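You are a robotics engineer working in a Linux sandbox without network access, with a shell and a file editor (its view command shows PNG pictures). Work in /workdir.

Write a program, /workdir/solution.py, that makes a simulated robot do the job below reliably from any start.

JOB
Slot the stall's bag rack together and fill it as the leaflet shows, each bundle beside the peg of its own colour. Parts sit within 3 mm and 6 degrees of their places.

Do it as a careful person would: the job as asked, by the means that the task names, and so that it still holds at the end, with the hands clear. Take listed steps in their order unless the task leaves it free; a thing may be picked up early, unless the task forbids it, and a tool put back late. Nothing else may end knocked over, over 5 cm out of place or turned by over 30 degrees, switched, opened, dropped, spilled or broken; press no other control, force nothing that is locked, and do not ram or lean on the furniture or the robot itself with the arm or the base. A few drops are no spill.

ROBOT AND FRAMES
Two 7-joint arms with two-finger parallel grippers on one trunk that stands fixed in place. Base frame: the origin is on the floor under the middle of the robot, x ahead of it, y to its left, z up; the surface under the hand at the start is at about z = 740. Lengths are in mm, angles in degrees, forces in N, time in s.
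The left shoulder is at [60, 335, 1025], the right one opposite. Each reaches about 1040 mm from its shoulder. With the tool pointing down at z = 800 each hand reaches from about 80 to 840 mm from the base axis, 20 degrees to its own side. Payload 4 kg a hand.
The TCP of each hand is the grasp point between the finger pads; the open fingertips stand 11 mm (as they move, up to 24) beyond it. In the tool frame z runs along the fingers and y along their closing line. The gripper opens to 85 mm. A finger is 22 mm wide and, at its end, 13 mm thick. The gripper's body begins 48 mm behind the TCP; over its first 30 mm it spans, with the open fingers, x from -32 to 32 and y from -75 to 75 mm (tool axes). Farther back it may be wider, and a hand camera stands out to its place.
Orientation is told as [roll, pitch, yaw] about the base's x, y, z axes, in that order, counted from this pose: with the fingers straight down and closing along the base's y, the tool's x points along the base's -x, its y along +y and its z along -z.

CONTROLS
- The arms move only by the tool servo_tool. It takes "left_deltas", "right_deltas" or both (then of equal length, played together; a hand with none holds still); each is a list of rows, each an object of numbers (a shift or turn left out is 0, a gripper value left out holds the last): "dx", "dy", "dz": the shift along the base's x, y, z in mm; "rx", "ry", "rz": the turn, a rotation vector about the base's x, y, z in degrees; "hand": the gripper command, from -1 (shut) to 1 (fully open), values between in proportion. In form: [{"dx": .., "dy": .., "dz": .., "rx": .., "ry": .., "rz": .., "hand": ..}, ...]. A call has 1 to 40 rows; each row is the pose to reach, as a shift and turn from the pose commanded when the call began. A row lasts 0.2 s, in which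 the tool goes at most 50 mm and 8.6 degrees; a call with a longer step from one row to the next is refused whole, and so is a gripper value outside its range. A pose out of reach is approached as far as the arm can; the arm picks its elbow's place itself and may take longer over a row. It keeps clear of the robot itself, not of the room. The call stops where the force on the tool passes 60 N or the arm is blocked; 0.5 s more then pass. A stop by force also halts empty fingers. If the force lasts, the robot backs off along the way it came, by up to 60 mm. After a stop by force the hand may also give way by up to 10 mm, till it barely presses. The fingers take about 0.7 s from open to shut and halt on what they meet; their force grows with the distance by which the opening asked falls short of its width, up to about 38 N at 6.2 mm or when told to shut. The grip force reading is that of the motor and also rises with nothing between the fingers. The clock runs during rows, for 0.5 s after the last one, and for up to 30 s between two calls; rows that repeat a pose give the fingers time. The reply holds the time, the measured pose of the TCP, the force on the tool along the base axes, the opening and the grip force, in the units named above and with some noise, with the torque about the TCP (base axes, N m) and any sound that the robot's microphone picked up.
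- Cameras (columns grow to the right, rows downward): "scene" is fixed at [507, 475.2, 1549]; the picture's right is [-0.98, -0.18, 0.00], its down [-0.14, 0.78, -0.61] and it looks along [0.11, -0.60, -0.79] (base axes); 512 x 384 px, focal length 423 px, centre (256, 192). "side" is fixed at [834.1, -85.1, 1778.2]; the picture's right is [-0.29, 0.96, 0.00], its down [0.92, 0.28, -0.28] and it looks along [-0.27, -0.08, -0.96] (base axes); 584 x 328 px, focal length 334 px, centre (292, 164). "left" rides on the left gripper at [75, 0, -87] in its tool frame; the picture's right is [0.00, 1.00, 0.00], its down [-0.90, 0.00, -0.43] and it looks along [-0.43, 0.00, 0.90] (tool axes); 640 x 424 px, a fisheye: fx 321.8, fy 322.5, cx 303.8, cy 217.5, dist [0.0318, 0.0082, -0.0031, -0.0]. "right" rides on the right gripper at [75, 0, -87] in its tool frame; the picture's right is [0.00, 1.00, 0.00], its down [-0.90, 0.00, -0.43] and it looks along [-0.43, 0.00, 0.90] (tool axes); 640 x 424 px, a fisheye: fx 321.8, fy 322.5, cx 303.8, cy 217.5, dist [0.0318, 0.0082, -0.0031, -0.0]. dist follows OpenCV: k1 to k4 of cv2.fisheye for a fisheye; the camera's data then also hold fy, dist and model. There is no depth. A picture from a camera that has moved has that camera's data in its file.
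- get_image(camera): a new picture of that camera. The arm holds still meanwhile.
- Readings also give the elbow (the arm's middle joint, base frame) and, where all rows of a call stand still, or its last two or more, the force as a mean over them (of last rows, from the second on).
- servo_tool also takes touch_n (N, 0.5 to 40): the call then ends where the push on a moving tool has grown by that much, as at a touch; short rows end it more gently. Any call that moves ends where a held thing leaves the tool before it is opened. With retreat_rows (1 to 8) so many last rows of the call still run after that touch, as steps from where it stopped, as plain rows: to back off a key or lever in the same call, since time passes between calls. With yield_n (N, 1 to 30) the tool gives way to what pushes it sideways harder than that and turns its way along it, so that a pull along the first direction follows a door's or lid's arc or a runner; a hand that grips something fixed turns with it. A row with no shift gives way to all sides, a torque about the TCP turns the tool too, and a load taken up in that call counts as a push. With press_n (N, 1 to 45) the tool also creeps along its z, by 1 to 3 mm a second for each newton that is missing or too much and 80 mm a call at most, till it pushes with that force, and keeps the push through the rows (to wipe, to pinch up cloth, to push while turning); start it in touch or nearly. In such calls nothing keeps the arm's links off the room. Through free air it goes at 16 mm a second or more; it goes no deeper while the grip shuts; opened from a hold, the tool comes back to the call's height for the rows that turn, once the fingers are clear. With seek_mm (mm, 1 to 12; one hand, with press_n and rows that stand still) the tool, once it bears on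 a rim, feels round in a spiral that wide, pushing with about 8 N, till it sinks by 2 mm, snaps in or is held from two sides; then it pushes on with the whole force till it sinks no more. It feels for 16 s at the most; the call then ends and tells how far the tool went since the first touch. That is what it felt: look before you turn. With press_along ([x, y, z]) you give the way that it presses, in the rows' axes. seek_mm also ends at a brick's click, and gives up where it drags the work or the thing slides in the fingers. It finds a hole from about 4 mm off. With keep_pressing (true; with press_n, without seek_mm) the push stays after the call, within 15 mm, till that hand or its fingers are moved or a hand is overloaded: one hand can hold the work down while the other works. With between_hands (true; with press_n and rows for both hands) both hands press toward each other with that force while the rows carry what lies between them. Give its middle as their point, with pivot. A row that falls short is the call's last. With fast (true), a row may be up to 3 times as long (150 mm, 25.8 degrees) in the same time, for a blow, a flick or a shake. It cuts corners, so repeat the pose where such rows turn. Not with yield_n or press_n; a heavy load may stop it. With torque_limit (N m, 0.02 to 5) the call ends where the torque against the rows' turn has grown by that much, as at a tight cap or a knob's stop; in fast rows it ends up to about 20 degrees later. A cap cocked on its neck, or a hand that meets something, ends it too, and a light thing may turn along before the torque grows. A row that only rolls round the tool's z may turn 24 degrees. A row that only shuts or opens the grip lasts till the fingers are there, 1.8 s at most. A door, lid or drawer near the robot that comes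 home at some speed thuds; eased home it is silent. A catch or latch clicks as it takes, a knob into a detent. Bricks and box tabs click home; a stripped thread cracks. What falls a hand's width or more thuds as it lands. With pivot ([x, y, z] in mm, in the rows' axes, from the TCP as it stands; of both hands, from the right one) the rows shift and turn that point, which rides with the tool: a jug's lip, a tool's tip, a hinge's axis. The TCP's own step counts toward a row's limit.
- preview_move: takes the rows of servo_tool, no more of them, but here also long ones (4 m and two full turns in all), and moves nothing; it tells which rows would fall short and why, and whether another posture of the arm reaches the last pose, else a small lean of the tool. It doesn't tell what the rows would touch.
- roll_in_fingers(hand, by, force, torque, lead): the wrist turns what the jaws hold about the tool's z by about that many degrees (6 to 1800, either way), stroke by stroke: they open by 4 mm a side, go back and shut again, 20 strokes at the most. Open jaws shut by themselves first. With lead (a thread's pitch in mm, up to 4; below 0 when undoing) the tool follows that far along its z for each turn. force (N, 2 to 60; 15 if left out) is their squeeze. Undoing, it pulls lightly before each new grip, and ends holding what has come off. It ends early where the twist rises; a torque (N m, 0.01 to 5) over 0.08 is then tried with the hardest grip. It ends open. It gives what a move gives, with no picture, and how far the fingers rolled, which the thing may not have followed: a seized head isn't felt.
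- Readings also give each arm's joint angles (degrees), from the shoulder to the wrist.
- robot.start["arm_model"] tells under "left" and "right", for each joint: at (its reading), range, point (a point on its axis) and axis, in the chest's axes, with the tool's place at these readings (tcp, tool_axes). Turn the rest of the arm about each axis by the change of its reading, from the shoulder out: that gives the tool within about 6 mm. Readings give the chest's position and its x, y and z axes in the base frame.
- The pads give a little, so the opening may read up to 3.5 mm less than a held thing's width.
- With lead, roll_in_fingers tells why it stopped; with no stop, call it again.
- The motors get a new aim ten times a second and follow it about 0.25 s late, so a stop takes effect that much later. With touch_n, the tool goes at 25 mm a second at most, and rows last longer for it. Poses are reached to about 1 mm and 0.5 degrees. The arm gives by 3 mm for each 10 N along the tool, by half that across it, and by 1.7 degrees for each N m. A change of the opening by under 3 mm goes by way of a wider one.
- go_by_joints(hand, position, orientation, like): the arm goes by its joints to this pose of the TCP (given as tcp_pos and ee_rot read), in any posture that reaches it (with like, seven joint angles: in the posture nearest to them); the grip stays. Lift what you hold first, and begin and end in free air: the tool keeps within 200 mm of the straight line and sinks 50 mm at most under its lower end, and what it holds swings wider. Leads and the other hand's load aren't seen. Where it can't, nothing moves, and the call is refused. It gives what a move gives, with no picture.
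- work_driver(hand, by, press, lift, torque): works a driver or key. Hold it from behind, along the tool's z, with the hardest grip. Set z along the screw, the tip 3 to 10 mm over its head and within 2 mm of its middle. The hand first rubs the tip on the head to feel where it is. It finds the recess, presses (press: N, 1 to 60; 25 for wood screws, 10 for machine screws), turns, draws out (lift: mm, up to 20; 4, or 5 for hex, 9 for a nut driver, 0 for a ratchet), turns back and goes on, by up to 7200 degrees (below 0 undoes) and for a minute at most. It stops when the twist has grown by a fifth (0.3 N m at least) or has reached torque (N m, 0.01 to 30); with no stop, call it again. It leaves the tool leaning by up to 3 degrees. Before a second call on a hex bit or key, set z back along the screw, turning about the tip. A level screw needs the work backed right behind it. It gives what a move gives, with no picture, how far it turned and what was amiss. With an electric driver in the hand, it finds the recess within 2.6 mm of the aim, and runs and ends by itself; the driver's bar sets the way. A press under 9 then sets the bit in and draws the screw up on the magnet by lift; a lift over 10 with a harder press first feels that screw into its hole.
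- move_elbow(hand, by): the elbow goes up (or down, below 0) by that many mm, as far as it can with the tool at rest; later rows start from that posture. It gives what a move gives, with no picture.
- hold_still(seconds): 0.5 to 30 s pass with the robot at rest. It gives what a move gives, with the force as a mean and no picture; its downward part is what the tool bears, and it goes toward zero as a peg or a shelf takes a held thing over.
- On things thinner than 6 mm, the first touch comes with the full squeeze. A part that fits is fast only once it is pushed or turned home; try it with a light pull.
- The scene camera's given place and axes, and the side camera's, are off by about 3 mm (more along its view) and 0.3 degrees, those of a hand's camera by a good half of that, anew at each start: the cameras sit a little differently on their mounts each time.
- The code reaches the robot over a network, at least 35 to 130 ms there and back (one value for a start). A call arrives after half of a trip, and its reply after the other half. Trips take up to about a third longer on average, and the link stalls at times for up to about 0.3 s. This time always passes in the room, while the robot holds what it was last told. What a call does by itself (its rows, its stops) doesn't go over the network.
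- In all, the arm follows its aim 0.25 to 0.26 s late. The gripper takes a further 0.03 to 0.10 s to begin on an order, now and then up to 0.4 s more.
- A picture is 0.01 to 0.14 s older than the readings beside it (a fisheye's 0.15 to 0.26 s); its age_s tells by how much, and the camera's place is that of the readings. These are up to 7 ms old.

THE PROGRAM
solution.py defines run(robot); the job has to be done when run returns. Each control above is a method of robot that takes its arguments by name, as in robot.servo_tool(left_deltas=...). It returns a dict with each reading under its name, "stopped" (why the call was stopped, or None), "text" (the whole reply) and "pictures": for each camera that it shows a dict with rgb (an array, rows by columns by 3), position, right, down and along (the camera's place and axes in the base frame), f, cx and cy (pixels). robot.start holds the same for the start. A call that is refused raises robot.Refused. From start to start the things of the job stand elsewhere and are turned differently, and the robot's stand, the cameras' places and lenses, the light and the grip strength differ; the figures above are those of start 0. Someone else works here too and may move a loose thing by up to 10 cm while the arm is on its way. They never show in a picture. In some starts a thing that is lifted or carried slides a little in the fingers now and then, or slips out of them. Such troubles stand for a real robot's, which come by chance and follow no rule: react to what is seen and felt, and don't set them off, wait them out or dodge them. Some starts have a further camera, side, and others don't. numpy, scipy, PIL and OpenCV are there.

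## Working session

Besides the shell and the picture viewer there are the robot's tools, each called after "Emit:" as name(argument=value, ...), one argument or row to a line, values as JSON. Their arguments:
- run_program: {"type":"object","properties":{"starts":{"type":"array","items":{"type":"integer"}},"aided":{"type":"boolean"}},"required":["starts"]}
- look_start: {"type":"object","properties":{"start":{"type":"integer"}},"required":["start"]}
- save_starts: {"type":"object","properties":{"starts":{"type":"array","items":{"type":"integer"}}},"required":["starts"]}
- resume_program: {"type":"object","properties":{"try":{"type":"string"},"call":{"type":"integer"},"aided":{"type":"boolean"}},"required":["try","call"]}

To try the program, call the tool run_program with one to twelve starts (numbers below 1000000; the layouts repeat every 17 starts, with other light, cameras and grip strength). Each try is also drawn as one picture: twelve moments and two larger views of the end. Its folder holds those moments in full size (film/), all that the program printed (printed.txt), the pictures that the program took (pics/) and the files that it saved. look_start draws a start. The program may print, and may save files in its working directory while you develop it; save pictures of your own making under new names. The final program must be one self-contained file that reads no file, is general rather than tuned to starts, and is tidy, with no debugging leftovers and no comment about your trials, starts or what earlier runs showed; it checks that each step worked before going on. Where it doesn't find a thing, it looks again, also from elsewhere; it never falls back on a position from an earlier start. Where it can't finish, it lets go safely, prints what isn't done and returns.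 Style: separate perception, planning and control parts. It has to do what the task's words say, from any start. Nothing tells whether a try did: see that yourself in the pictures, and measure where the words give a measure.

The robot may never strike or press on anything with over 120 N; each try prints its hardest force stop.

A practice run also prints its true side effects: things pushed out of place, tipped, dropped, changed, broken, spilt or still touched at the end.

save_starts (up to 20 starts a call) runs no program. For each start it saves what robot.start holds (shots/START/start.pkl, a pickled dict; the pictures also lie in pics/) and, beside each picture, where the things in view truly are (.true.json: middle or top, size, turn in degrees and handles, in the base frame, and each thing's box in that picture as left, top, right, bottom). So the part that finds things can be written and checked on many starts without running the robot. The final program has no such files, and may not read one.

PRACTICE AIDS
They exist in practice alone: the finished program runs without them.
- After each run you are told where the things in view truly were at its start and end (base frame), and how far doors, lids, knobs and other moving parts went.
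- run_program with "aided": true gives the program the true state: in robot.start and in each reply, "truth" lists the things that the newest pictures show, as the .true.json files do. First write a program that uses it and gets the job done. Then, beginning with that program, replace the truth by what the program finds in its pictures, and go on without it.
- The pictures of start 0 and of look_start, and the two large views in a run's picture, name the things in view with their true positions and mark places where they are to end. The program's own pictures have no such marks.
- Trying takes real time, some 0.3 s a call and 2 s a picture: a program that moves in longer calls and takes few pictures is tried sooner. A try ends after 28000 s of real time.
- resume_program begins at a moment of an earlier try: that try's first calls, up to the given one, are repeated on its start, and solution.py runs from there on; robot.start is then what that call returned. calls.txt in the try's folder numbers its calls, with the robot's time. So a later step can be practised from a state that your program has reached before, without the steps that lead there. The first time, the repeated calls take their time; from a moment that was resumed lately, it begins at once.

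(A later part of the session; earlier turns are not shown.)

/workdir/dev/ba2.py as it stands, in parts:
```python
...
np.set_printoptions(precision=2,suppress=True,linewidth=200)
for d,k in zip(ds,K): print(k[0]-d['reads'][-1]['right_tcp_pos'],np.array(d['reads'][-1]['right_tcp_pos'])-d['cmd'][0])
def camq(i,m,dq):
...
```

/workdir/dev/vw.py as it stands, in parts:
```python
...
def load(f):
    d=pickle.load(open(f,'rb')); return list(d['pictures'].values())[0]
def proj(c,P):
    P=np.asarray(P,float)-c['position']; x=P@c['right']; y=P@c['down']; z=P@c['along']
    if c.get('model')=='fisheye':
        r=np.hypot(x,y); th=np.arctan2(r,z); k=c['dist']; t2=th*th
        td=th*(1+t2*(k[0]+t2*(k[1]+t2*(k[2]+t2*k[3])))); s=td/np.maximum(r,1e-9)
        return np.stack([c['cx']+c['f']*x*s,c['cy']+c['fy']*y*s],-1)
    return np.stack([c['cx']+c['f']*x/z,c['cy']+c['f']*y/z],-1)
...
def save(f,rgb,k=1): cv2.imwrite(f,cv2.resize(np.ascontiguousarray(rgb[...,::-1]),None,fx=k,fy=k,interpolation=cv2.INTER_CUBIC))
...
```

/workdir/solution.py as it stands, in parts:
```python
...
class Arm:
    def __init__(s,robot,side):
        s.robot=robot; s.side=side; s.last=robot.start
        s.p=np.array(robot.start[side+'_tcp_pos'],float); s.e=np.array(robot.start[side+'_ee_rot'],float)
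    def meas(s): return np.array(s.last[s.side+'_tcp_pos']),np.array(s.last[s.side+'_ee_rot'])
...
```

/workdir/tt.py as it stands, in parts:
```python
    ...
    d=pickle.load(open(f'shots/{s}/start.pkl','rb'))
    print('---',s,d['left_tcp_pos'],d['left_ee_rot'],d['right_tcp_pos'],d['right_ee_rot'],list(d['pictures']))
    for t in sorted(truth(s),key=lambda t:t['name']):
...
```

View /workdir/v/a.png

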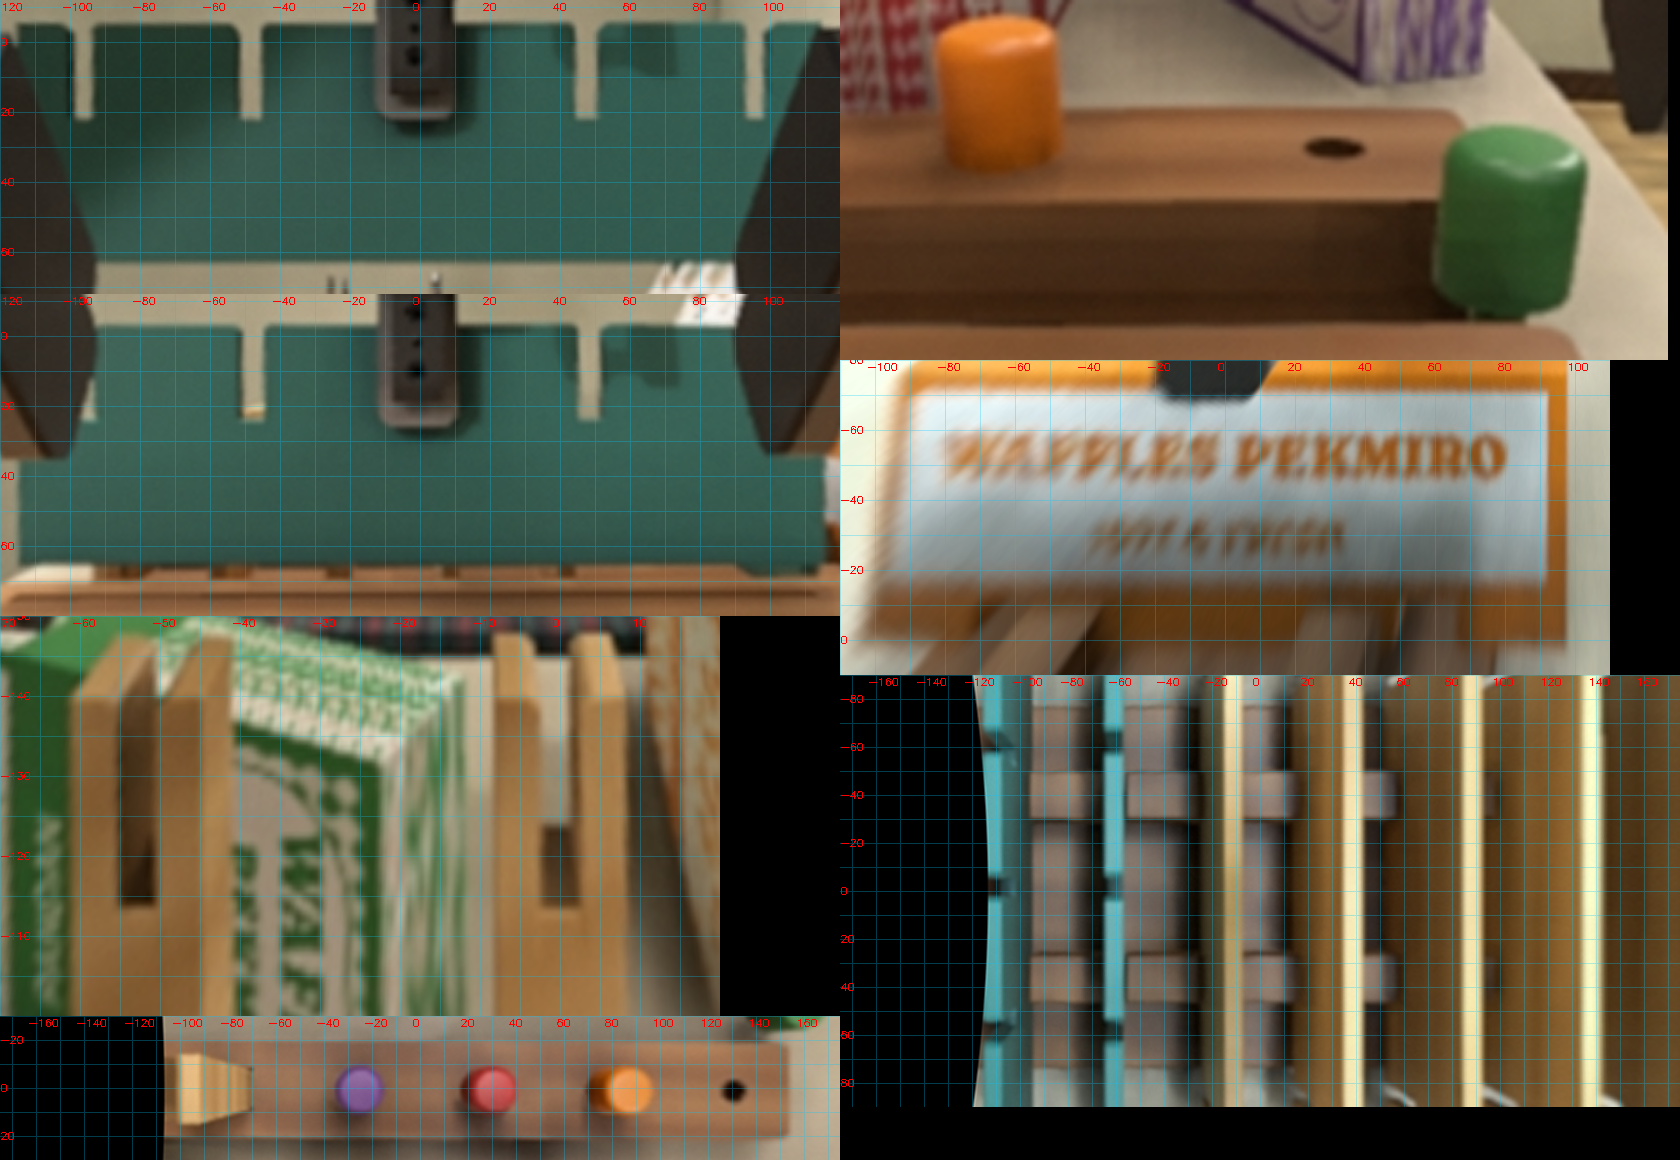

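```bash
cd /workdir; mkdir -p src; cat > src/00_head.py <<'E'
"""Assemble the stall's bag rack as its leaflet shows, and fill it.

The leaflet's steps: two slotted sides into the base's grooves, five cross walls onto them, four pegs into
the base, two posts, the sign into the posts, and each bundle beside the peg of its colour.

Lengths are in mm and angles in degrees; a pose is a 4 x 4 matrix in the robot's base frame.
"""
import itertools
from dataclasses import dataclass, field

import cv2
import numpy as np
from scipy import ndimage
from scipy.spatial.transform import Rotation

E
cat > src/10_geom.py <<'E'

# ======================================================================================================
# Geometry
# ======================================================================================================

X, Y, Z = np.eye(3)


def shift(x=0.0, y=0.0, z=0.0):
    pose = np.eye(4)
    pose[:3, 3] = x, y, z
    return pose


def turn(axis, degrees=1.0):
    pose = np.eye(4)
    pose[:3, :3] = Rotation.from_rotvec(np.multiply(axis, degrees), degrees=True).as_matrix()
    return pose


def twist(six):
    return shift(*six[:3]) @ turn(six[3:])


def untwist(pose):
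    return np.r_[pose[:3, 3], Rotation.from_matrix(pose[:3, :3]).as_rotvec(degrees=True)]


def level(x, y, z, yaw=0.0):
    return shift(x, y, z) @ turn(Z, yaw)


def inv(pose):
    return np.linalg.inv(pose)


def apply(pose, points):
    return np.asarray(points, float) @ np.swapaxes(pose[..., :3, :3], -1, -2) + (
        pose[:3, 3] if pose.ndim == 2 else pose[..., None, :3, 3])


def place_of(pose):
    return pose[..., :3, 3]


def yaw_of(pose):
    return float(np.degrees(np.arctan2(pose[1, 0], pose[0, 0])))


def length(vectors):
    return np.linalg.norm(vectors, axis=-1)


def unit(vectors):
    return vectors / np.maximum(length(vectors), 1e-9)[..., None]


def angle(a, b):
    return np.degrees(np.arccos(np.clip(np.sum(unit(a) * unit(b), -1), -1, 1)))


def wrap(degrees):
    return (degrees + 180.0) % 360.0 - 180.0


def distance(a, b):
    return float(length(place_of(a) - place_of(b)))


def swing(a, b):
    """The shortest turn that takes direction a to direction b, as a rotation vector."""
    return unit(np.cross(a, b)) * angle(a, b)


class Boxes:
    """A set of oriented boxes, for clearances and lines of sight."""

    def __init__(self, poses=(), halves=()):
        self.poses = np.reshape(poses, (-1, 4, 4)).astype(float)
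        self.halves = np.reshape(halves, (-1, 3)).astype(float)

    @classmethod
    def spanning(cls, *spans):
        """Boxes given as (x0, x1, y0, y1, z0, z1)."""
        spans = np.reshape(spans, (-1, 3, 2))
        return cls([shift(*s.mean(1)) for s in spans], abs(spans[..., 1] - spans[..., 0]) / 2)

    def __add__(self, other):
        return Boxes(np.concatenate([self.poses, other.poses]), np.concatenate([self.halves, other.halves]))

    def at(self, pose):
        return Boxes(pose @ self.poses, self.halves)

    def grown(self, by):
        return Boxes(self.poses, np.maximum(self.halves + by, 0.05))

    def corners(self):
        signs = np.array(list(itertools.product((-1, 1), repeat=3)))
        return apply(self.poses, signs * self.halves[:, None]).reshape(-1, 3)

    def local(self, points):
        """Points in every box's own axes: points by boxes by 3."""
        return np.einsum('pbi,bij->pbj', points[:, None] - place_of(self.poses), self.poses[:, :3, :3])

    def distances(self, points):
        return length(np.maximum(abs(self.local(points)) - self.halves, 0))

    def hide(self, eye, points):
        """Which of the points cannot be seen from the eye."""
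        start = self.local(eye[None])
        ray = self.local(points) - start
        ray = np.where(abs(ray) < 1e-9, 1e-9, ray)
        a, b = (-self.halves - start) / ray, (self.halves - start) / ray
        enter, leave = np.minimum(a, b).max(2), np.maximum(a, b).min(2)
        return ((enter < leave) & (enter < 1) & (enter > 0)).any(1)

    def gaps(self, poses, others, limit=25.0):
        """Clearance from the other boxes, up to limit, with this set carried to each of the poses."""
        mine = (poses[:, None] @ self.poses).reshape(-1, 4, 4)
        halves = np.tile(self.halves, (len(poses), 1))
        i, j = np.nonzero(others.distances(place_of(mine)) < length(halves)[:, None] + limit)
        axes_a, axes_b = mine[i, :3, :3].transpose(0, 2, 1), others.poses[j, :3, :3].transpose(0, 2, 1)
        crossed = unit(np.cross(axes_a[:, :, None], axes_b[:, None]).reshape(-1, 9, 3) + 1e-7 * axes_a[:, :1])
        axes = np.concatenate([axes_a, axes_b, crossed], 1)
        apart = abs(axes @ (place_of(others.poses[j]) - place_of(mine[i]))[..., None])
        apart -= abs(axes @ mine[i, :3, :3]) @ halves[i, :, None]
        apart -= abs(axes @ others.poses[j, :3, :3]) @ others.halves[j, :, None]
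        result = np.full(len(poses), limit)
        np.minimum.at(result, i // len(self.halves), apart[..., 0].max(1, initial=-1e9))
        return result

E
cat > src/20_shapes.py <<'E'

# ======================================================================================================
# The kit and the gripper
# ======================================================================================================

def segment(a, b, spacing=8.0):
    """Samples along a straight edge: rows of a point and the edge's direction."""
    a, b = np.asarray(a, float), np.asarray(b, float)
    count = max(2, int(round(length(b - a) / spacing)))
    inset = min(0.35, 2.0 / length(b - a))
    along = np.linspace(inset, 1 - inset, count)[:, None]
    return np.hstack([a + along * (b - a), np.tile(unit(b - a), (count, 1))])


def loop(corners, spacing=8.0):
    return np.vstack([segment(a, b, spacing) for a, b in zip(corners, np.roll(corners, -1, 0))])


def rectangle(x0, x1, y0, y1, z, spacing=8.0):
    return loop([(x0, y0, z), (x1, y0, z), (x1, y1, z), (x0, y1, z)], spacing)


def circle(x, y, z, radius, count=10):
    a = np.arange(count) * 2 * np.pi / count
    return np.c_[x + radius * np.cos(a), y + radius * np.sin(a), z + 0 * a, -np.sin(a), np.cos(a), 0 * a]


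def prism(outline, thickness, spacing=8.0):
    """The edges of an outline in the x-z plane that is extruded along y."""
    half = thickness / 2
    faces = [loop([(x, y, z) for x, z in outline], spacing) for y in (-half, half)]
    return np.vstack(faces + [segment((x, -half, z), (x, half, z), 3.0) for x, z in outline])


def notched(width, height, slots=(), slot_width=6.4, depth=0.0):
    """A plate's outline with slots cut from its top edge (depth > 0) or its bottom edge (depth < 0)."""
    w, h = width / 2, height / 2 * (-1 if depth < 0 else 1)
    outline = [(w, h), (w, -h), (-w, -h), (-w, h)]
    for x in slots:
        x0, x1 = x - slot_width / 2, x + slot_width / 2
        outline += [(x0, h), (x0, h - depth), (x1, h - depth), (x1, h)]
    return outline


class Shape:
    """A thing's model: the boxes that it fills and the edges that it shows."""

    def __init__(self, name, boxes, lines):
        self.name, self.boxes, self.lines = name, boxes, lines
        corners = boxes.corners()
        self.size = corners.max(0) - corners.min(0)

    def edges(self, eye):
        """The edge samples that the thing itself leaves in sight of an eye, given in its own frame."""
        return self.lines[~self.boxes.grown(-0.4).hide(eye, self.lines[:, :3])]


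class PegShape(Shape):
    """A round head on a stem; the origin is the middle of the head and the stem points along -z."""
    RADIUS, HALF, STEM_RADIUS, TIP = 9.5, 10.0, 4.0, -24.0

    def __init__(self):
        boxes = Boxes.spanning((-8.5, 8.5, -8.5, 8.5, -self.HALF, self.HALF), (-4, 4, -4, 4, self.TIP, -self.HALF))
        super().__init__('peg', boxes, np.zeros((0, 6)))
        self.size = np.array([19.0, 19.0, 34.0])

    def edges(self, eye):
        head = self.outline(eye, self.RADIUS, -self.HALF, self.HALF, 1.0)
        stem = self.outline(eye, self.STEM_RADIUS, self.TIP, -self.HALF, 0.5)
        ray = eye - stem[:, :3]
        sight = stem[:, None, :3] + np.linspace(1, 30, 20)[:, None] * unit(ray)[:, None]
        hidden = ((length(sight[..., :2]) < self.RADIUS + 0.5) & (abs(sight[..., 2]) < self.HALF)).any(1)
        return np.vstack([head, stem[~hidden & (stem[:, 2] < -self.HALF - 1)]])

    @staticmethod
    def outline(eye, radius, low, high, bevel):
        toward = np.arctan2(eye[1], eye[0])
        spread = np.arccos(min(1.0, radius / max(length(eye[:2]), 1e-6)))
        rows = []
        for z, outward in ((low, -1), (high, 1)):
            rim = circle(0, 0, z - outward * bevel * 0.4, radius - bevel * 0.4, int(radius * 2))
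            facing = rim[:, :2] @ eye[:2] > radius ** 2
            rows.append(rim[facing != ((eye[2] - z) * outward > 0)])
        if spread > 0.3:
            for a in (toward - spread, toward + spread):
                x, y = radius * np.cos(a), radius * np.sin(a)
                rows.append(segment((x, y, low), (x, y, high), 3.0))
        return np.vstack(rows)


def plate(name, width, thickness, height, **slots):
    boxes = Boxes([np.eye(4)], [(width / 2, thickness / 2, height / 2)])
    return Shape(name, boxes, prism(notched(width, height, **slots), thickness))


COLOURS = ('red', 'green', 'purple', 'orange')        # from the sign's end to the front, as on the leaflet
WALL_Y = (96.0, 48.0, 0.0, -48.0, -96.0)
BAY_Y = (72.0, 24.0, -24.0, -72.0)
GROOVE_X, PEG_X, POST_X, POST_Y = 88.5, 122.0, 60.0, 132.0
BASE_HEIGHT, BAR_HEIGHT, SOCKET_DEPTH, SIGN_SLOT = 22.0, 20.0, 14.0, 26.0
BAR_HOLES = (-130.0, -78.0, -26.0, 26.0)
BAR_POSTS = (78.0, 130.0)

SIDE = plate('side', 228, 6, 68, slots=WALL_Y[::-1], slot_width=7.0, depth=27.0)
WALL = plate('wall', 208, 6, 64, slots=(-GROOVE_X, GROOVE_X), depth=-27.0)
SIGN = plate('sign', 200, 4, 70)
POST = plate('post', 16, 16, 140)
POST.lines = np.vstack([POST.lines] + [segment((-8, y, 70), (8, y, 70), 4.0) for y in (-2.6, 2.6)])
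BUNDLE = plate('bundle', 163, 34, 103)
BUNDLE.lines = np.vstack([BUNDLE.lines] + [segment((x, -17, 51.5), (x, 17, 51.5), 3.0) for x in (-15, 15)])
PEG = PegShape()

# The rack's frame lies on the base's top face, midway between the grooves: x toward the pegs, y toward the sign.
BASE_OUTLINE = (-107.75, 138.25, -126.0, 152.0)
BASE = Shape('base', Boxes.spanning((*BASE_OUTLINE, -BASE_HEIGHT, 0)), np.vstack(
    [rectangle(*BASE_OUTLINE, 0, 16.0)]
    + [rectangle(x - 3.2, x + 3.2, -114.2, 114.2, 0, 10.0) for x in (-GROOVE_X, GROOVE_X)]
    + [rectangle(x - 8.2, x + 8.2, POST_Y - 8.2, POST_Y + 8.2, 0, 4.0) for x in (-POST_X, POST_X)]
    + [circle(PEG_X, y, 0, 4.2) for y in BAY_Y]))
# The bar in which the pegs and posts are kept; its frame lies on its top face with x toward the posts.
BAR = Shape('bar', Boxes.spanning((-156, 156, -20, 20, -BAR_HEIGHT, 0)), np.vstack(
    [rectangle(-156, 156, -20, 20, 0)] + [circle(x, 0, 0, 4.2) for x in BAR_HOLES]))


def finger_reach(width):
    """How far the fingertips stand beyond the TCP at an opening."""
    return float(np.interp(width, (0, 20, 35, 47, 65, 85), (24.0, 23.6, 22.5, 21.0, 17.3, 11.0)))


def gripper_boxes(width):
    """The hand at an opening, in the tool frame."""
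    y, tip = width / 2, finger_reach(width)
    pairs = [(-11, 11, y, y + 13, tip - 45, tip),                      # finger
             (-13, 13, y + 3, y + 32, tip - 57, tip - 43),             # its lever
             (-19.5, 19.5, min(y + 3, 6), y + 17, -60, tip - 45),      # inner link
             (-15, 15, 57, 75, -95, -36),                              # outer link
             (-30, 30, 20, 40, -100, -62)]
    mirrored = [(x0, x1, -y1, -y0, z0, z1) for x0, x1, y0, y1, z0, z1 in pairs]
    return Boxes.spanning(*pairs, *mirrored,
                          (-30, 30, -24, 24, -100, -49),               # palm
                          (-15, 15, -57, 57, -95, -72),
                          (-38, 38, -38, 38, -310, -100),              # wrist
                          (-54, -29, -17, 17, -122, -82),
                          (38, 99, -16, 16, -128, -90),                # camera
                          (63, 90, -16, 16, -90, -83),
                          (35, 82, -46, 46, -180, -128))

E
cat > src/30_vision.py <<'E'

# ======================================================================================================
# Perception: pictures and model fitting
# ======================================================================================================

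def sample(image, pixels):
    """Bilinear look-up at any array of (column, row) pairs."""
    flat = pixels.reshape(-1, 2).astype(np.float32)
    padded = np.pad(flat, ((0, -len(flat) % 1024 + 1024), (0, 0))).reshape(-1, 1024, 2)
    values = cv2.remap(image, padded, None, cv2.INTER_LINEAR, borderMode=cv2.BORDER_REPLICATE)
    return values.reshape(-1, *image.shape[2:])[:len(flat)].reshape(pixels.shape[:-1] + image.shape[2:])


class Shot:
    """One picture, with its camera and the parts of the robot that stand in its way."""

    def __init__(self, picture, robot_boxes=None, mount=np.eye(4)):
        self.rgb = np.asarray(picture['rgb'], np.float32)
        self.focal = np.array([picture['f'], picture.get('fy', picture['f'])], float)
        self.centre = np.array([picture['cx'], picture['cy']], float)
        self.fisheye = np.array(picture['dist'], float) if picture.get('model') == 'fisheye' else None
        self.given_pose = shift(*picture['position'])
        axes = np.stack([picture['right'], picture['down'], picture['along']], 1)
        self.given_pose[:3, :3] = Rotation.from_matrix(axes).as_matrix()
        self.pose = self.given_pose @ mount
        self.robot_boxes = robot_boxes or Boxes()
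        tone = cv2.GaussianBlur(np.log(self.rgb + 40), (0, 0), 0.6)
        gx, gy = (cv2.Sobel(tone, cv2.CV_32F, dx, 1 - dx, scale=0.125) for dx in (1, 0))
        self.gradient = np.dstack([gx, gy]).reshape(*tone.shape[:2], 2, 3)
        self.tensor = np.dstack([(gx * gx).sum(2), (gx * gy).sum(2), (gy * gy).sum(2)])

    @property
    def eye(self):
        return place_of(self.pose)

    def project(self, points):
        """Pixels of points in the base frame, and whether they lie within the picture."""
        local = (points - self.eye) @ self.pose[:3, :3]
        across, depth = length(local[..., :2]), local[..., 2]
        if self.fisheye is None:
            scale = 1 / np.maximum(depth, 1e-3)
        else:
            theta = np.arctan2(across, depth)
            k, t = self.fisheye, theta * theta
            scale = theta * (1 + t * (k[0] + t * (k[1] + t * (k[2] + t * k[3])))) / np.maximum(across, 1e-9)
        pixels = self.centre + self.focal * local[..., :2] * scale[..., None]
        size = np.array(self.rgb.shape[1::-1])
        return pixels, ((pixels > 3) & (pixels < size - 4)).all(-1) & (depth > 0.5 * across)

    def sees(self, points, blockers=Boxes()):
        return self.project(points)[1] & ~(self.robot_boxes + blockers).hide(self.eye, points)

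    def edge_normals(self, points, directions):
        pixels, inside = self.project(points)
        along = unit(self.project(points + 0.2 * directions)[0] - pixels)
        return pixels, np.stack([-along[..., 1], along[..., 0]], -1), inside

    def edge_strength(self, pixels, normals):
        """How clearly the picture shows an edge across the normals, from 0 to 1."""
        xx, xy, yy = np.moveaxis(sample(self.tensor, pixels), -1, 0)
        nx, ny = normals[..., 0], normals[..., 1]
        across = np.maximum(xx * nx * nx + 2 * xy * nx * ny + yy * ny * ny, 0)
        clear = np.maximum(np.sqrt(across) - 1.5 * np.sqrt(np.maximum(xx + yy - across, 0)), 0)
        return clear ** 2 / (clear ** 2 + 0.04 ** 2)

    def nearest_edges(self, pixels, normals, reach):
        """Offsets along the normals to the likeliest edges within reach (pixels), and their strengths."""
        steps = np.arange(-reach - 0.5, reach + 0.6, 0.5)
        spots = pixels[:, None] + steps[:, None] * normals[:, None]
        slope = sum(sample(np.ascontiguousarray(self.gradient[:, :, k]), spots) * normals[:, k, None, None]
                    for k in (0, 1))
        slope = length(slope)
        before, here, after = slope[:, :-2], slope[:, 1:-1], slope[:, 2:]
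        strength = self.edge_strength(spots[:, 1:-1], normals[:, None]) * ((here >= before) & (here > after))
        rows = np.arange(len(pixels))
        best = np.argmax(strength * here ** 0.3 * np.exp(-(steps[1:-1] / reach) ** 2), 1)
        a, b, c = before[rows, best], here[rows, best], after[rows, best]
        return steps[1 + best] + 0.25 * (a - c) / np.minimum(a - 2 * b + c, -1e-9), strength[rows, best]


@dataclass
class Match:
    """A fitted pose; support is the share of the edges in sight that the pictures confirm."""
    pose: np.ndarray
    support: float
    count: int

    def holds(self, support=0.45, count=12):
        return self.support >= support and self.count >= count


def edges_in_sight(shape, pose, shot, blockers):
    lines = shape.edges(apply(inv(pose), shot.eye))
    return lines[shot.sees(apply(pose, lines[:, :3]), blockers)]


def edge_scores(shape, poses, shots, blockers=Boxes(), most=120):
    """Mean edge strength for each of many poses that lie close to the first of them."""
    total, count = np.zeros(len(poses)), np.full(len(poses), 4.0)
    for shot in shots:
        lines = edges_in_sight(shape, poses[0], shot, blockers)
        lines = lines[::len(lines) // most + 1]
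        directions = lines[:, 3:] @ poses[:, :3, :3].transpose(0, 2, 1)
        pixels, normals, inside = shot.edge_normals(apply(poses, lines[:, :3]), directions)
        total += (shot.edge_strength(pixels, normals) * inside).sum(1)
        count += inside.sum(1)
    return total / count


def sweep(shape, pose, shots, spans, steps, blockers=Boxes()):
    """The best pose on a grid of shifts and turns (six spans and steps, in the thing's own axes)."""
    axes = [np.arange(-(span // step), span // step + 1) * step for span, step in zip(spans, steps)]
    grid = np.array(sorted(itertools.product(*axes), key=lambda six: sum(map(abs, six))), float)
    moves = np.tile(np.eye(4), (len(grid), 1, 1))
    moves[:, :3, 3], moves[:, :3, :3] = grid[:, :3], Rotation.from_rotvec(grid[:, 3:], degrees=True).as_matrix()
    scores = edge_scores(shape, pose @ moves, shots, blockers)
    return pose @ moves[np.argmax(scores - 0.02 * length(grid / np.maximum(spans, 1e-9)))]


def fit(shape, pose, shots, slack, blockers=Boxes(), reaches=(4, 3, 2, 1.5), prior=None):
    """Pull a model's edges onto the pictures' edges; slack is how far each of its six freedoms may stray."""
    prior = pose if prior is None else prior
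    stiffness = 1 / np.maximum(slack, 1e-4) ** 2
    support, count = 0.0, 0
    for reach in reaches:
        rows, offsets, strengths = [], [], []
        for shot in shots:
            lines = edges_in_sight(shape, pose, shot, blockers)
            if len(lines):
                pixels, normals, _ = shot.edge_normals(apply(pose, lines[:, :3]), lines[:, 3:] @ pose[:3, :3].T)
                nudged = np.array([pose @ twist(six) for six in 0.01 * np.eye(6)])
                rows.append(np.sum((shot.project(apply(nudged, lines[:, :3]))[0] - pixels) * normals, 2).T / 0.01)
                offset, strength = shot.nearest_edges(pixels, normals, reach)
                offsets.append(offset)
                strengths.append(strength)
        if not rows:
            break
        rows, offsets, strengths = np.vstack(rows), np.concatenate(offsets), np.concatenate(strengths)
        strayed, step = untwist(inv(prior) @ pose), np.zeros(6)
        for _ in range(6):
            weights = strengths / (1 + ((offsets - rows @ step) / (0.4 * reach)) ** 2) ** 2
            step = np.linalg.solve(rows.T @ (rows * weights[:, None]) + np.diag(stiffness),
                                   rows.T @ (weights * offsets) - stiffness * strayed)
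        pose = pose @ twist(step)
        count = len(offsets)
        support = float(np.mean((strengths > 0.2) & (abs(offsets - rows @ step) < 1.3)))
    return Match(pose, support, count)

E
cat > dev/build.py <<'E'
import glob,sys
src=''.join(open(f).read() for f in sorted(glob.glob('/workdir/src/*.py')))
extra=''.join(open(f).read() for f in sys.argv[1:])
open('/workdir/solution.py','w').write(src.rstrip('\n')+'\n'+extra)
open('/workdir/dev/sol.py','w').write(src)
E
cat > dev/dbg.py <<'E'
import sys; sys.path.insert(0,'/workdir/dev')
from sol import *
import sol, pickle, json, glob, time
from vw import grid, save, load
np.set_printoptions(precision=2,suppress=True,linewidth=200)
def draw(shot,items,k=2,blockers=Boxes(),crop=None,gamma=1):
    im=cv2.resize((255*(shot.rgb/255)**gamma).astype(np.uint8),None,fx=k,fy=k,interpolation=cv2.INTER_CUBIC)
    for it in items:
        shape,pose=it[:2]; col=it[2] if len(it)>2 else (0,255,255)
        l=edges_in_sight(shape,pose,shot,blockers)
        if not len(l): continue
        p,n,_=shot.edge_normals(apply(pose,l[:,:3]),l[:,3:]@pose[:3,:3].T)
        for a,b in zip((p+.5)*k-.5,n):
            t=np.array([b[1],-b[0]])*1.5
            cv2.line(im,tuple(((a-t)*16).astype(int)),tuple(((a+t)*16).astype(int)),col,1,cv2.LINE_AA,4)
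    if crop: im=im[int(crop[2]*k):int(crop[3]*k),int(crop[0]*k):int(crop[1]*k)]
    return im
def start(s): return pickle.load(open(f'/workdir/shots/{s}/start.pkl','rb'))
def truth(s):
    T={}
    for f in sorted(glob.glob(f'/workdir/shots/{s}/pics/*.true.json')):
        for t in json.load(open(f))['things']: T[(t['name'],tuple(t['centre']))]=t
    return list(T.values())
E
python3 dev/build.py; cat > dev/t1.py <<'E'
from dbg import *
CAM=shift(75,0,-87); 
d=start(0); s=Shot(d['pictures']['right']); T=shift(*d['right_tcp_pos'])@turn(Z,d['right_ee_rot'][2])@turn(Y,d['right_ee_rot'][1])@turn(X,d['right_ee_rot'][0])@turn(Y,180)
Ms=[]
for i in range(17):
  d=start(i)
  for h in ('left','right'):
    s=Shot(d['pictures'][h]); e=d[h+'_ee_rot']; T=shift(*d[h+'_tcp_pos'])@turn(Z,e[2])@turn(Y,e[1])@turn(X,e[0])@turn(Y,180)
    Ms.append(untwist(inv(T)@s.pose))
print(np.mean(Ms,0),np.std(Ms,0)); CAM=twist(np.mean(Ms,0)); print(np.round(CAM,4).tolist())
print([(start(i)['pictures']['left']['f'],start(i)['pictures']['right']['cx'],start(i)['left_width'],start(i)['right_width']) for i in range(8)])
def pad(sg): 
    return Shape('p',Boxes.spanning((-11,11,sg*42.5,sg*50,-26.5,11)),np.vstack([rectangle(-11,11,sg*42.5,sg*50,11,2)]+[segment((x,sg*y,-26.5),(x,sg*y,11),2) for x in(-11,11) for y in (42.5,50)]))
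ims=[]
for f,h,m in (('runs/003_start0/rb5.pkl','right',[-.1,-.6,2.4,-.08,-.12,.32]),('runs/003_start0/ls1.pkl','left',[2.8,-.8,0,0,-.18,.24])):
    s=Shot(load(f),mount=twist(np.array(m))); T=s.given_pose@inv(CAM)
    ims.append(draw(s,[(pad(1),T),(pad(-1),T)],3,crop=(60,560,240,424),gamma=.6))
save('v/a.png',np.vstack(ims))
E
python3 dev/t1.py
```

```text
[ 75.18  -0.2  -87.36 -19.98 -19.99  88.37] [1.1  0.96 0.79 0.11 0.09 0.08]
[[0.0001, -0.9027, -0.4303, 75.1784], [1.0, 0.0001, -0.0001, -0.1979], [0.0001, -0.4303, 0.9027, -87.3588], [0.0, 0.0, 0.0, 1.0]]
[(321.8, 303.8, 85.1, 85.3), (321.8, 303.8, 85.1, 85.2), (321.8, 303.8, 85.4, 85.2), (321.8, 303.8, 85.3, 85.0), (321.8, 303.8, 84.9, 85.1), (321.8, 303.8, 85.0, 85.3), (321.8, 303.8, 85.2, 85.2), (321.8, 303.8, 85.0, 85.1)]
```

View /workdir/v/a.png

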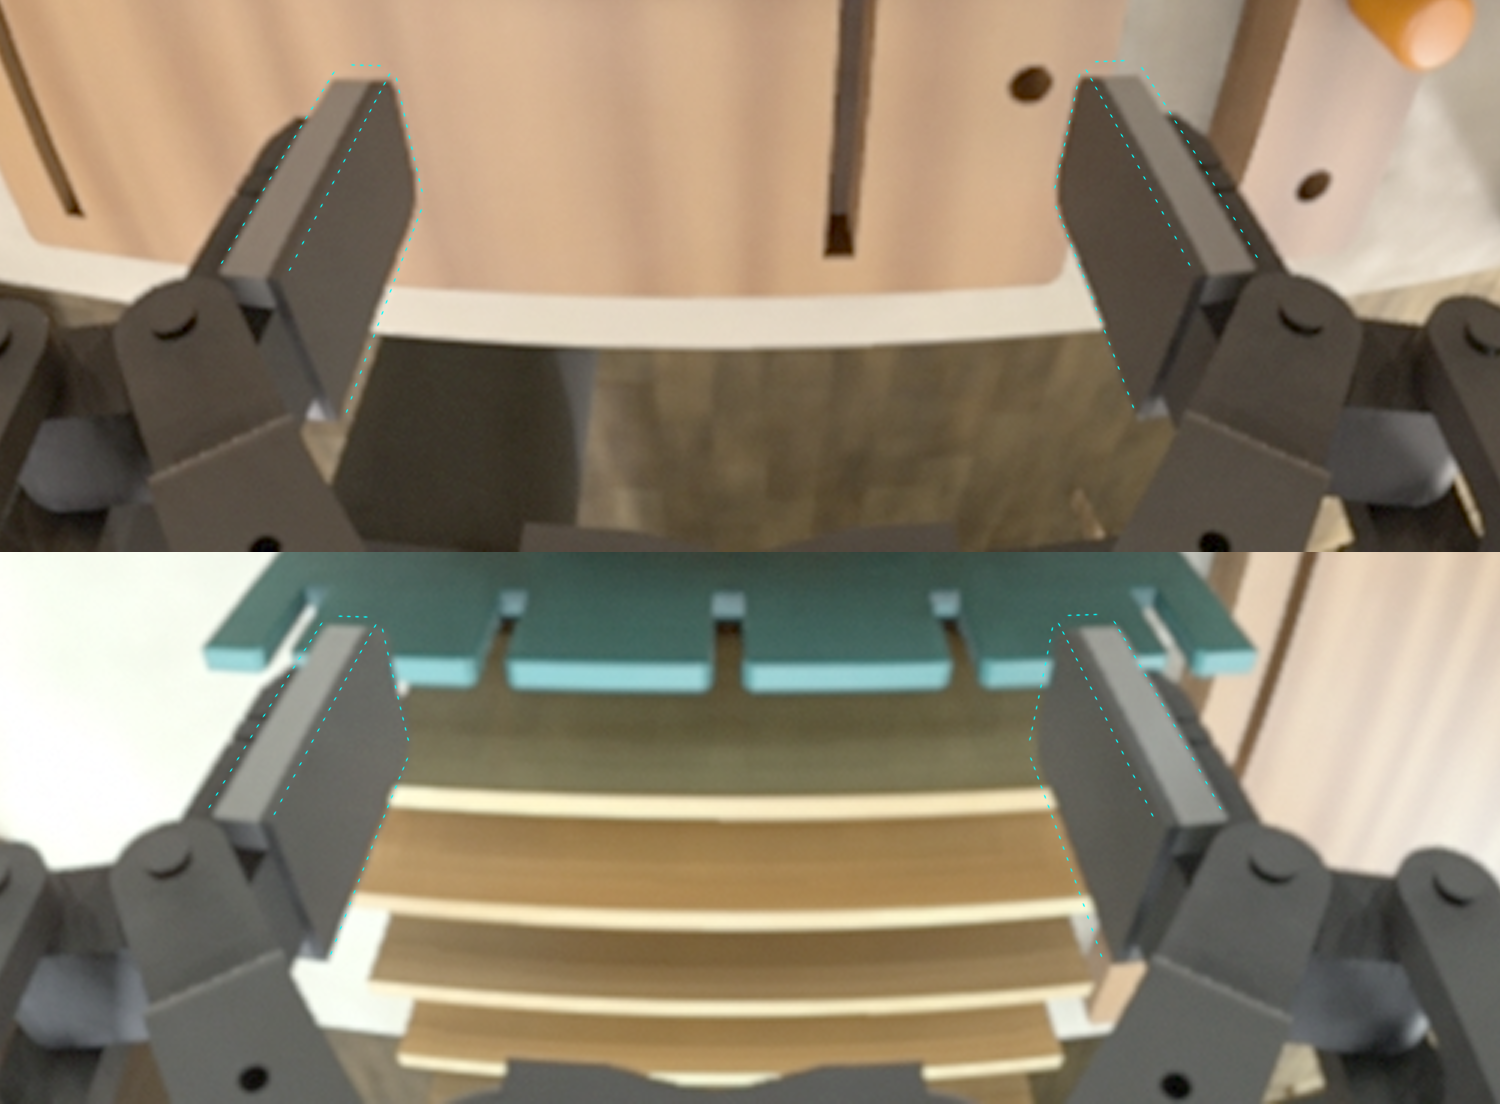

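```bash
cd /workdir; cat > dev/t2.py <<'E'
from dbg import *
from scipy.optimize import least_squares
def tool(d,h):
    e=d[h+'_ee_rot']; return shift(*d[h+'_tcp_pos'])@turn(Z,e[2])@turn(Y,e[1])@turn(X,e[0])@turn(Y,180)
def pads(g):
    yi,yo,yf,tip,top,xf,xb,yb=g
    L=[]
    for s in (-1,1):
        L+=[segment((xf,s*yi,top),(xf,s*yi,tip),3),segment((xf,s*yo,top),(xf,s*yo,tip),3),segment((xf,s*yi,tip),(xf,s*yo,tip),.7),segment((xf,s*yi,top),(xf,s*yo,top),.7),
            segment((xf,s*yf,tip),(xb,s*yf,tip),2),segment((xb,s*yb,top),(xb,s*yb,tip),3)]
    return L
def fixed(g):
    # constant sample counts
    yi,yo,yf,tip,top,xf,xb,yb=g; L=[]
    def seg(a,b,n):
        a=np.array(a);b=np.array(b);t=np.linspace(.2,.8,n)[:,None]; return np.hstack([a+t*(b-a),np.tile(unit(b-a),(n,1))])
    for s in (-1,1):
        L+=[seg((xf,s*yi,top),(xf,s*yi,tip),10),seg((xf,s*yo,top),(xf,s*yo,tip),10),seg((xf,s*yi,tip),(xf,s*yo,tip),6),seg((xf,s*yi,top),(xf,s*yo,top),6),
            seg((xf,s*yf,tip),(xb,s*yf,tip),10),seg((xb,s*yb,top),(xb,s*yb,tip),10)]
    return np.vstack(L)
S=[]
for i in range(17):
  d=start(i)
  for h in ('left','right'): S.append((Shot(d['pictures'][h]),tool(d,h)))
g=np.array([43.3,50,43,10.3,-27,11,-10.5,42.7])
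sh=Shape('p',Boxes.spanning((0,1,0,1,-300,-299)),fixed(g))
P=[sweep(sh,T,[s],(4,4,4,0,0,0),(.5,.5,.5,1,1,1)) for s,T in S]
for it in range(6):
    sh.lines=fixed(g)
    M=[fit(sh,p,[s],np.array([2,2,2,.25,.25,.25]),prior=T,reaches=(3,2,1.5)) for (s,T),p in zip(S,P)]; P=[m.pose for m in M]
    D=np.array([untwist(inv(T)@p) for (s,T),p in zip(S,P)])
    obs=[]
    for (s,T),p in zip(S,P):
        px,n,_=s.edge_normals(apply(p,sh.lines[:,:3]),sh.lines[:,3:]@p[:3,:3].T); o,w=s.nearest_edges(px,n,2.5); obs.append((px+n*o[:,None],n,w))
    mean=D.mean(0)*[1,0,1,0,1,0]
    def res(g): 
        L=fixed(g); return np.concatenate([np.sum((s.project(apply(p@twist(-mean),L[:,:3]))[0]-q)*n,1)*w for (s,T),p,(q,n,w) in zip(S,P,obs)]+[[(g[5]-11)*30]])
    r=least_squares(res,g,loss='soft_l1',f_scale=.3); g=r.x; P=[p@twist(-mean) for p in P]
    print(g,D.mean(0),D.std(0),np.mean([m.support for m in M]),np.median(abs(r.fun))*1.48)
print(D[:6]); print(np.array([untwist(inv(p)@s.pose) for (s,T),p in zip(S,P)]).std(0))
for k in (0,1): print('mount',untwist(inv(S[k][0].pose)@S[k][1]@inv(P[k])@S[k][0].pose))
for f,h in (('rb5','right'),('rb9','right'),('rb1','right'),('ls1','left'),('lb2','left'),('ls4','left')):
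    d=pickle.load(open(f'runs/003_start0/{f}.pkl','rb')); s=Shot(d['pictures'][h]); T=tool(d['reads'][-1],h)
    m=fit(sh,sweep(sh,T,[s],(4,4,4,0,0,0),(.5,.5,.5,1,1,1)),[s],np.array([2,2,2,.25,.25,.25]),prior=T,reaches=(3,2,1.5))
    print(f,untwist(inv(s.pose)@T@inv(m.pose)@s.pose),m.support,untwist(inv(T)@s.pose))
E
python3 dev/t2.py
```

```text
[ 42.92  49.59  42.64  10.27 -26.7   11.   -10.5   42.76] [-0.49 -0.34  0.76  0.04 -0.01 -0.03] [1.67 1.43 1.8  0.07 0.04 0.06] 0.815893665158371 0.13553701329284423
[ 42.9   49.59  42.6   10.18 -26.7   11.   -10.12  42.57] [-0.   -0.34 -0.    0.05 -0.02 -0.02] [1.66 1.43 1.79 0.08 0.04 0.07] 0.8221153846153846 0.12071292312578454
[ 42.9   49.59  42.57  10.12 -26.69  11.   -10.    42.51] [ 0.   -0.34 -0.01  0.05 -0.02 -0.02] [1.66 1.43 1.79 0.07 0.04 0.07] 0.8243778280542986 0.12381464863753716
[ 42.9   49.59  42.55  10.07 -26.69  11.    -9.94  42.48] [ 0.01 -0.34 -0.01  0.05 -0.02 -0.02] [1.66 1.43 1.79 0.07 0.04 0.07] 0.8246606334841629 0.12165333547361212
[ 42.89  49.59  42.52  10.01 -26.68  11.    -9.9   42.47] [ 0.   -0.34 -0.01  0.05 -0.02 -0.02] [1.66 1.43 1.79 0.07 0.04 0.07] 0.8272058823529412 0.1240737547828742
[ 42.89  49.59  42.48   9.91 -26.68  11.    -9.85  42.44] [ 0.   -0.34 -0.01  0.05 -0.02 -0.02] [1.66 1.43 1.79 0.07 0.04 0.07] 0.8266402714932127 0.1228563319151117
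[[-1.83 -0.16  0.17 -0.01 -0.03  0.01]
 [-0.05 -0.32 -2.32  0.05 -0.07 -0.07]
 [ 0.45 -2.38 -0.25  0.09  0.02  0.  ]
 [-2.24 -0.64 -2.21  0.    0.    0.02]
 [-0.75 -1.82  1.8   0.13 -0.02 -0.09]
 [ 0.37  1.45 -0.29  0.02  0.01 -0.06]]
[1.07 1.01 1.5  0.09 0.09 0.09]
mount [ 0.17 -1.55 -0.96  0.01 -0.01 -0.01]
mount [ 0.33 -0.95  2.03  0.05  0.01  0.09]
rb5 [-0.91 -1.74  2.2  -0.01  0.    0.03] 0.7403846153846154 [ 74.1    0.28 -88.2  -20.09 -19.92  88.46]
rb9 [-0.22 -1.33  1.86 -0.    0.06  0.14] 0.7596153846153846 [ 74.25  -0.32 -87.83 -19.94 -19.95  88.38]
rb1 [ 0.56 -1.33  1.47  0.03  0.06  0.16] 0.7115384615384616 [ 74.24  -1.17 -87.44 -20.04 -20.05  88.31]
ls1 [ 3.34  0.82 -1.    0.01 -0.05 -0.13] 0.6153846153846154 [ 76.    -1.93 -85.99 -20.05 -19.92  88.47]
lb2 [ 1.2  -0.52  0.22 -0.03 -0.05 -0.11] 0.6826923076923077 [ 75.3    0.27 -87.7  -20.01 -19.9   88.48]
ls4 [ 0.16  1.34 -1.12  0.05 -0.03 -0.02] 0.7115384615384616 [ 76.45   1.33 -85.73 -20.03 -19.95  88.41]
```

```bash
cd /workdir; cat > dev/t3.py <<'E'
from dbg import *
def tool(d,h):
    e=d[h+'_ee_rot']; return shift(*d[h+'_tcp_pos'])@turn(Z,e[2])@turn(Y,e[1])@turn(X,e[0])@turn(Y,180)
B=level(567.8,-122.6,762,-90.1)
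A=[];Cc=[];E=[]
for i in range(16):
    d=pickle.load(open(f'runs/003_start0/rb{i}.pkl','rb')); s=Shot(d['pictures']['right'],gripper_boxes(85).at(tool(d['reads'][-1],'right')),twist(np.array([-.1,-.6,2.4,-.08,-.12,.32]))); T=tool(d['reads'][-1],'right')
    m=fit(BASE,B,[s],np.array([5,5,5,1,1,1]),reaches=(6,4,3,2,1.5))
    true=B@inv(m.pose)@s.pose
    p,e=d['cmd']; Tc=shift(*p)@turn(Z,e[2])@turn(Y,e[1])@turn(X,e[0])@turn(Y,180)
    A.append(inv(T)@true); Cc.append(inv(s.given_pose)@true); E.append(inv(Tc)@true)
    print(i,round(m.support,2),untwist(A[-1]),untwist(inv(T)@s.given_pose)[:3],untwist(E[-1])[:3])
for L in (A,Cc,E): print(np.array([untwist(inv(L[0])@a) for a in L]).std(0))
E
python3 dev/t3.py
```

```text
0 0.99 [ 75.62  -0.03 -85.49 -20.09 -20.26  88.6 ] [ 75.68  -0.79 -88.2 ] [ 74.02   0.16 -84.89]
1 0.99 [ 73.28  -0.32 -85.39 -19.9  -20.07  88.67] [ 74.24  -1.17 -87.44] [ 73.53  -0.84 -84.96]
2 0.99 [ 73.4   -1.04 -86.7  -20.28 -20.01  88.7 ] [ 72.19  -0.23 -89.65] [ 76.31  -1.39 -84.73]
3 1.0 [ 74.31  -2.21 -86.13 -20.02 -20.    88.74] [ 74.44  -1.97 -88.84] [ 74.36   0.47 -85.09]
4 0.99 [ 74.43   1.08 -84.7  -19.9  -20.24  88.68] [ 75.15   0.82 -87.13] [ 75.67   1.56 -85.67]
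5 0.99 [ 73.88  -0.86 -85.98 -20.07 -20.    88.71] [ 74.1    0.28 -88.2 ] [ 75.18  -0.84 -85.38]
6 1.0 [ 73.29  -1.19 -84.87 -19.98 -19.91  88.8 ] [ 72.95   0.08 -86.13] [ 75.43   0.53 -85.04]
7 0.97 [ 73.03  -1.13 -84.25 -19.88 -19.92  88.77] [ 73.3    0.43 -86.6 ] [ 74.63  -0.65 -84.84]
8 0.99 [ 74.46  -0.42 -85.06 -19.99 -20.11  88.68] [ 74.4    0.44 -88.5 ] [ 76.06  -1.85 -85.56]
9 0.99 [ 73.22  -0.61 -84.85 -19.98 -20.08  88.69] [ 74.25  -0.32 -87.83] [ 73.97  -0.88 -84.32]
10 1.0 [ 74.86   0.31 -84.89 -19.99 -19.96  88.71] [ 75.85   0.39 -87.93] [ 73.51  -1.37 -86.16]
11 1.0 [ 73.76  -0.06 -85.58 -20.   -20.05  88.7 ] [ 75.15  -0.42 -87.73] [ 73.71  -2.24 -84.55]
12 0.99 [ 73.71   0.32 -85.32 -20.02 -20.2   88.7 ] [ 74.87  -0.2  -86.9 ] [ 73.83  -0.87 -84.14]
13 0.99 [ 73.47   1.25 -85.77 -19.9  -20.06  88.71] [ 75.65   2.4  -86.35] [ 74.25  -0.66 -84.84]
14 0.99 [ 74.04  -1.19 -85.49 -20.21 -19.84  88.87] [ 74.64  -0.21 -86.57] [ 75.05  -2.14 -85.65]
15 1.0 [ 74.53  -1.53 -85.25 -20.26 -20.04  88.8 ] [ 74.91  -0.81 -88.52] [ 75.89  -1.12 -84.16]
[0.9  0.66 0.62 0.1  0.1  0.08]
[0.75 0.89 0.64 0.1  0.13 0.09]
[0.99 0.84 0.67 0.12 0.1  0.17]
```

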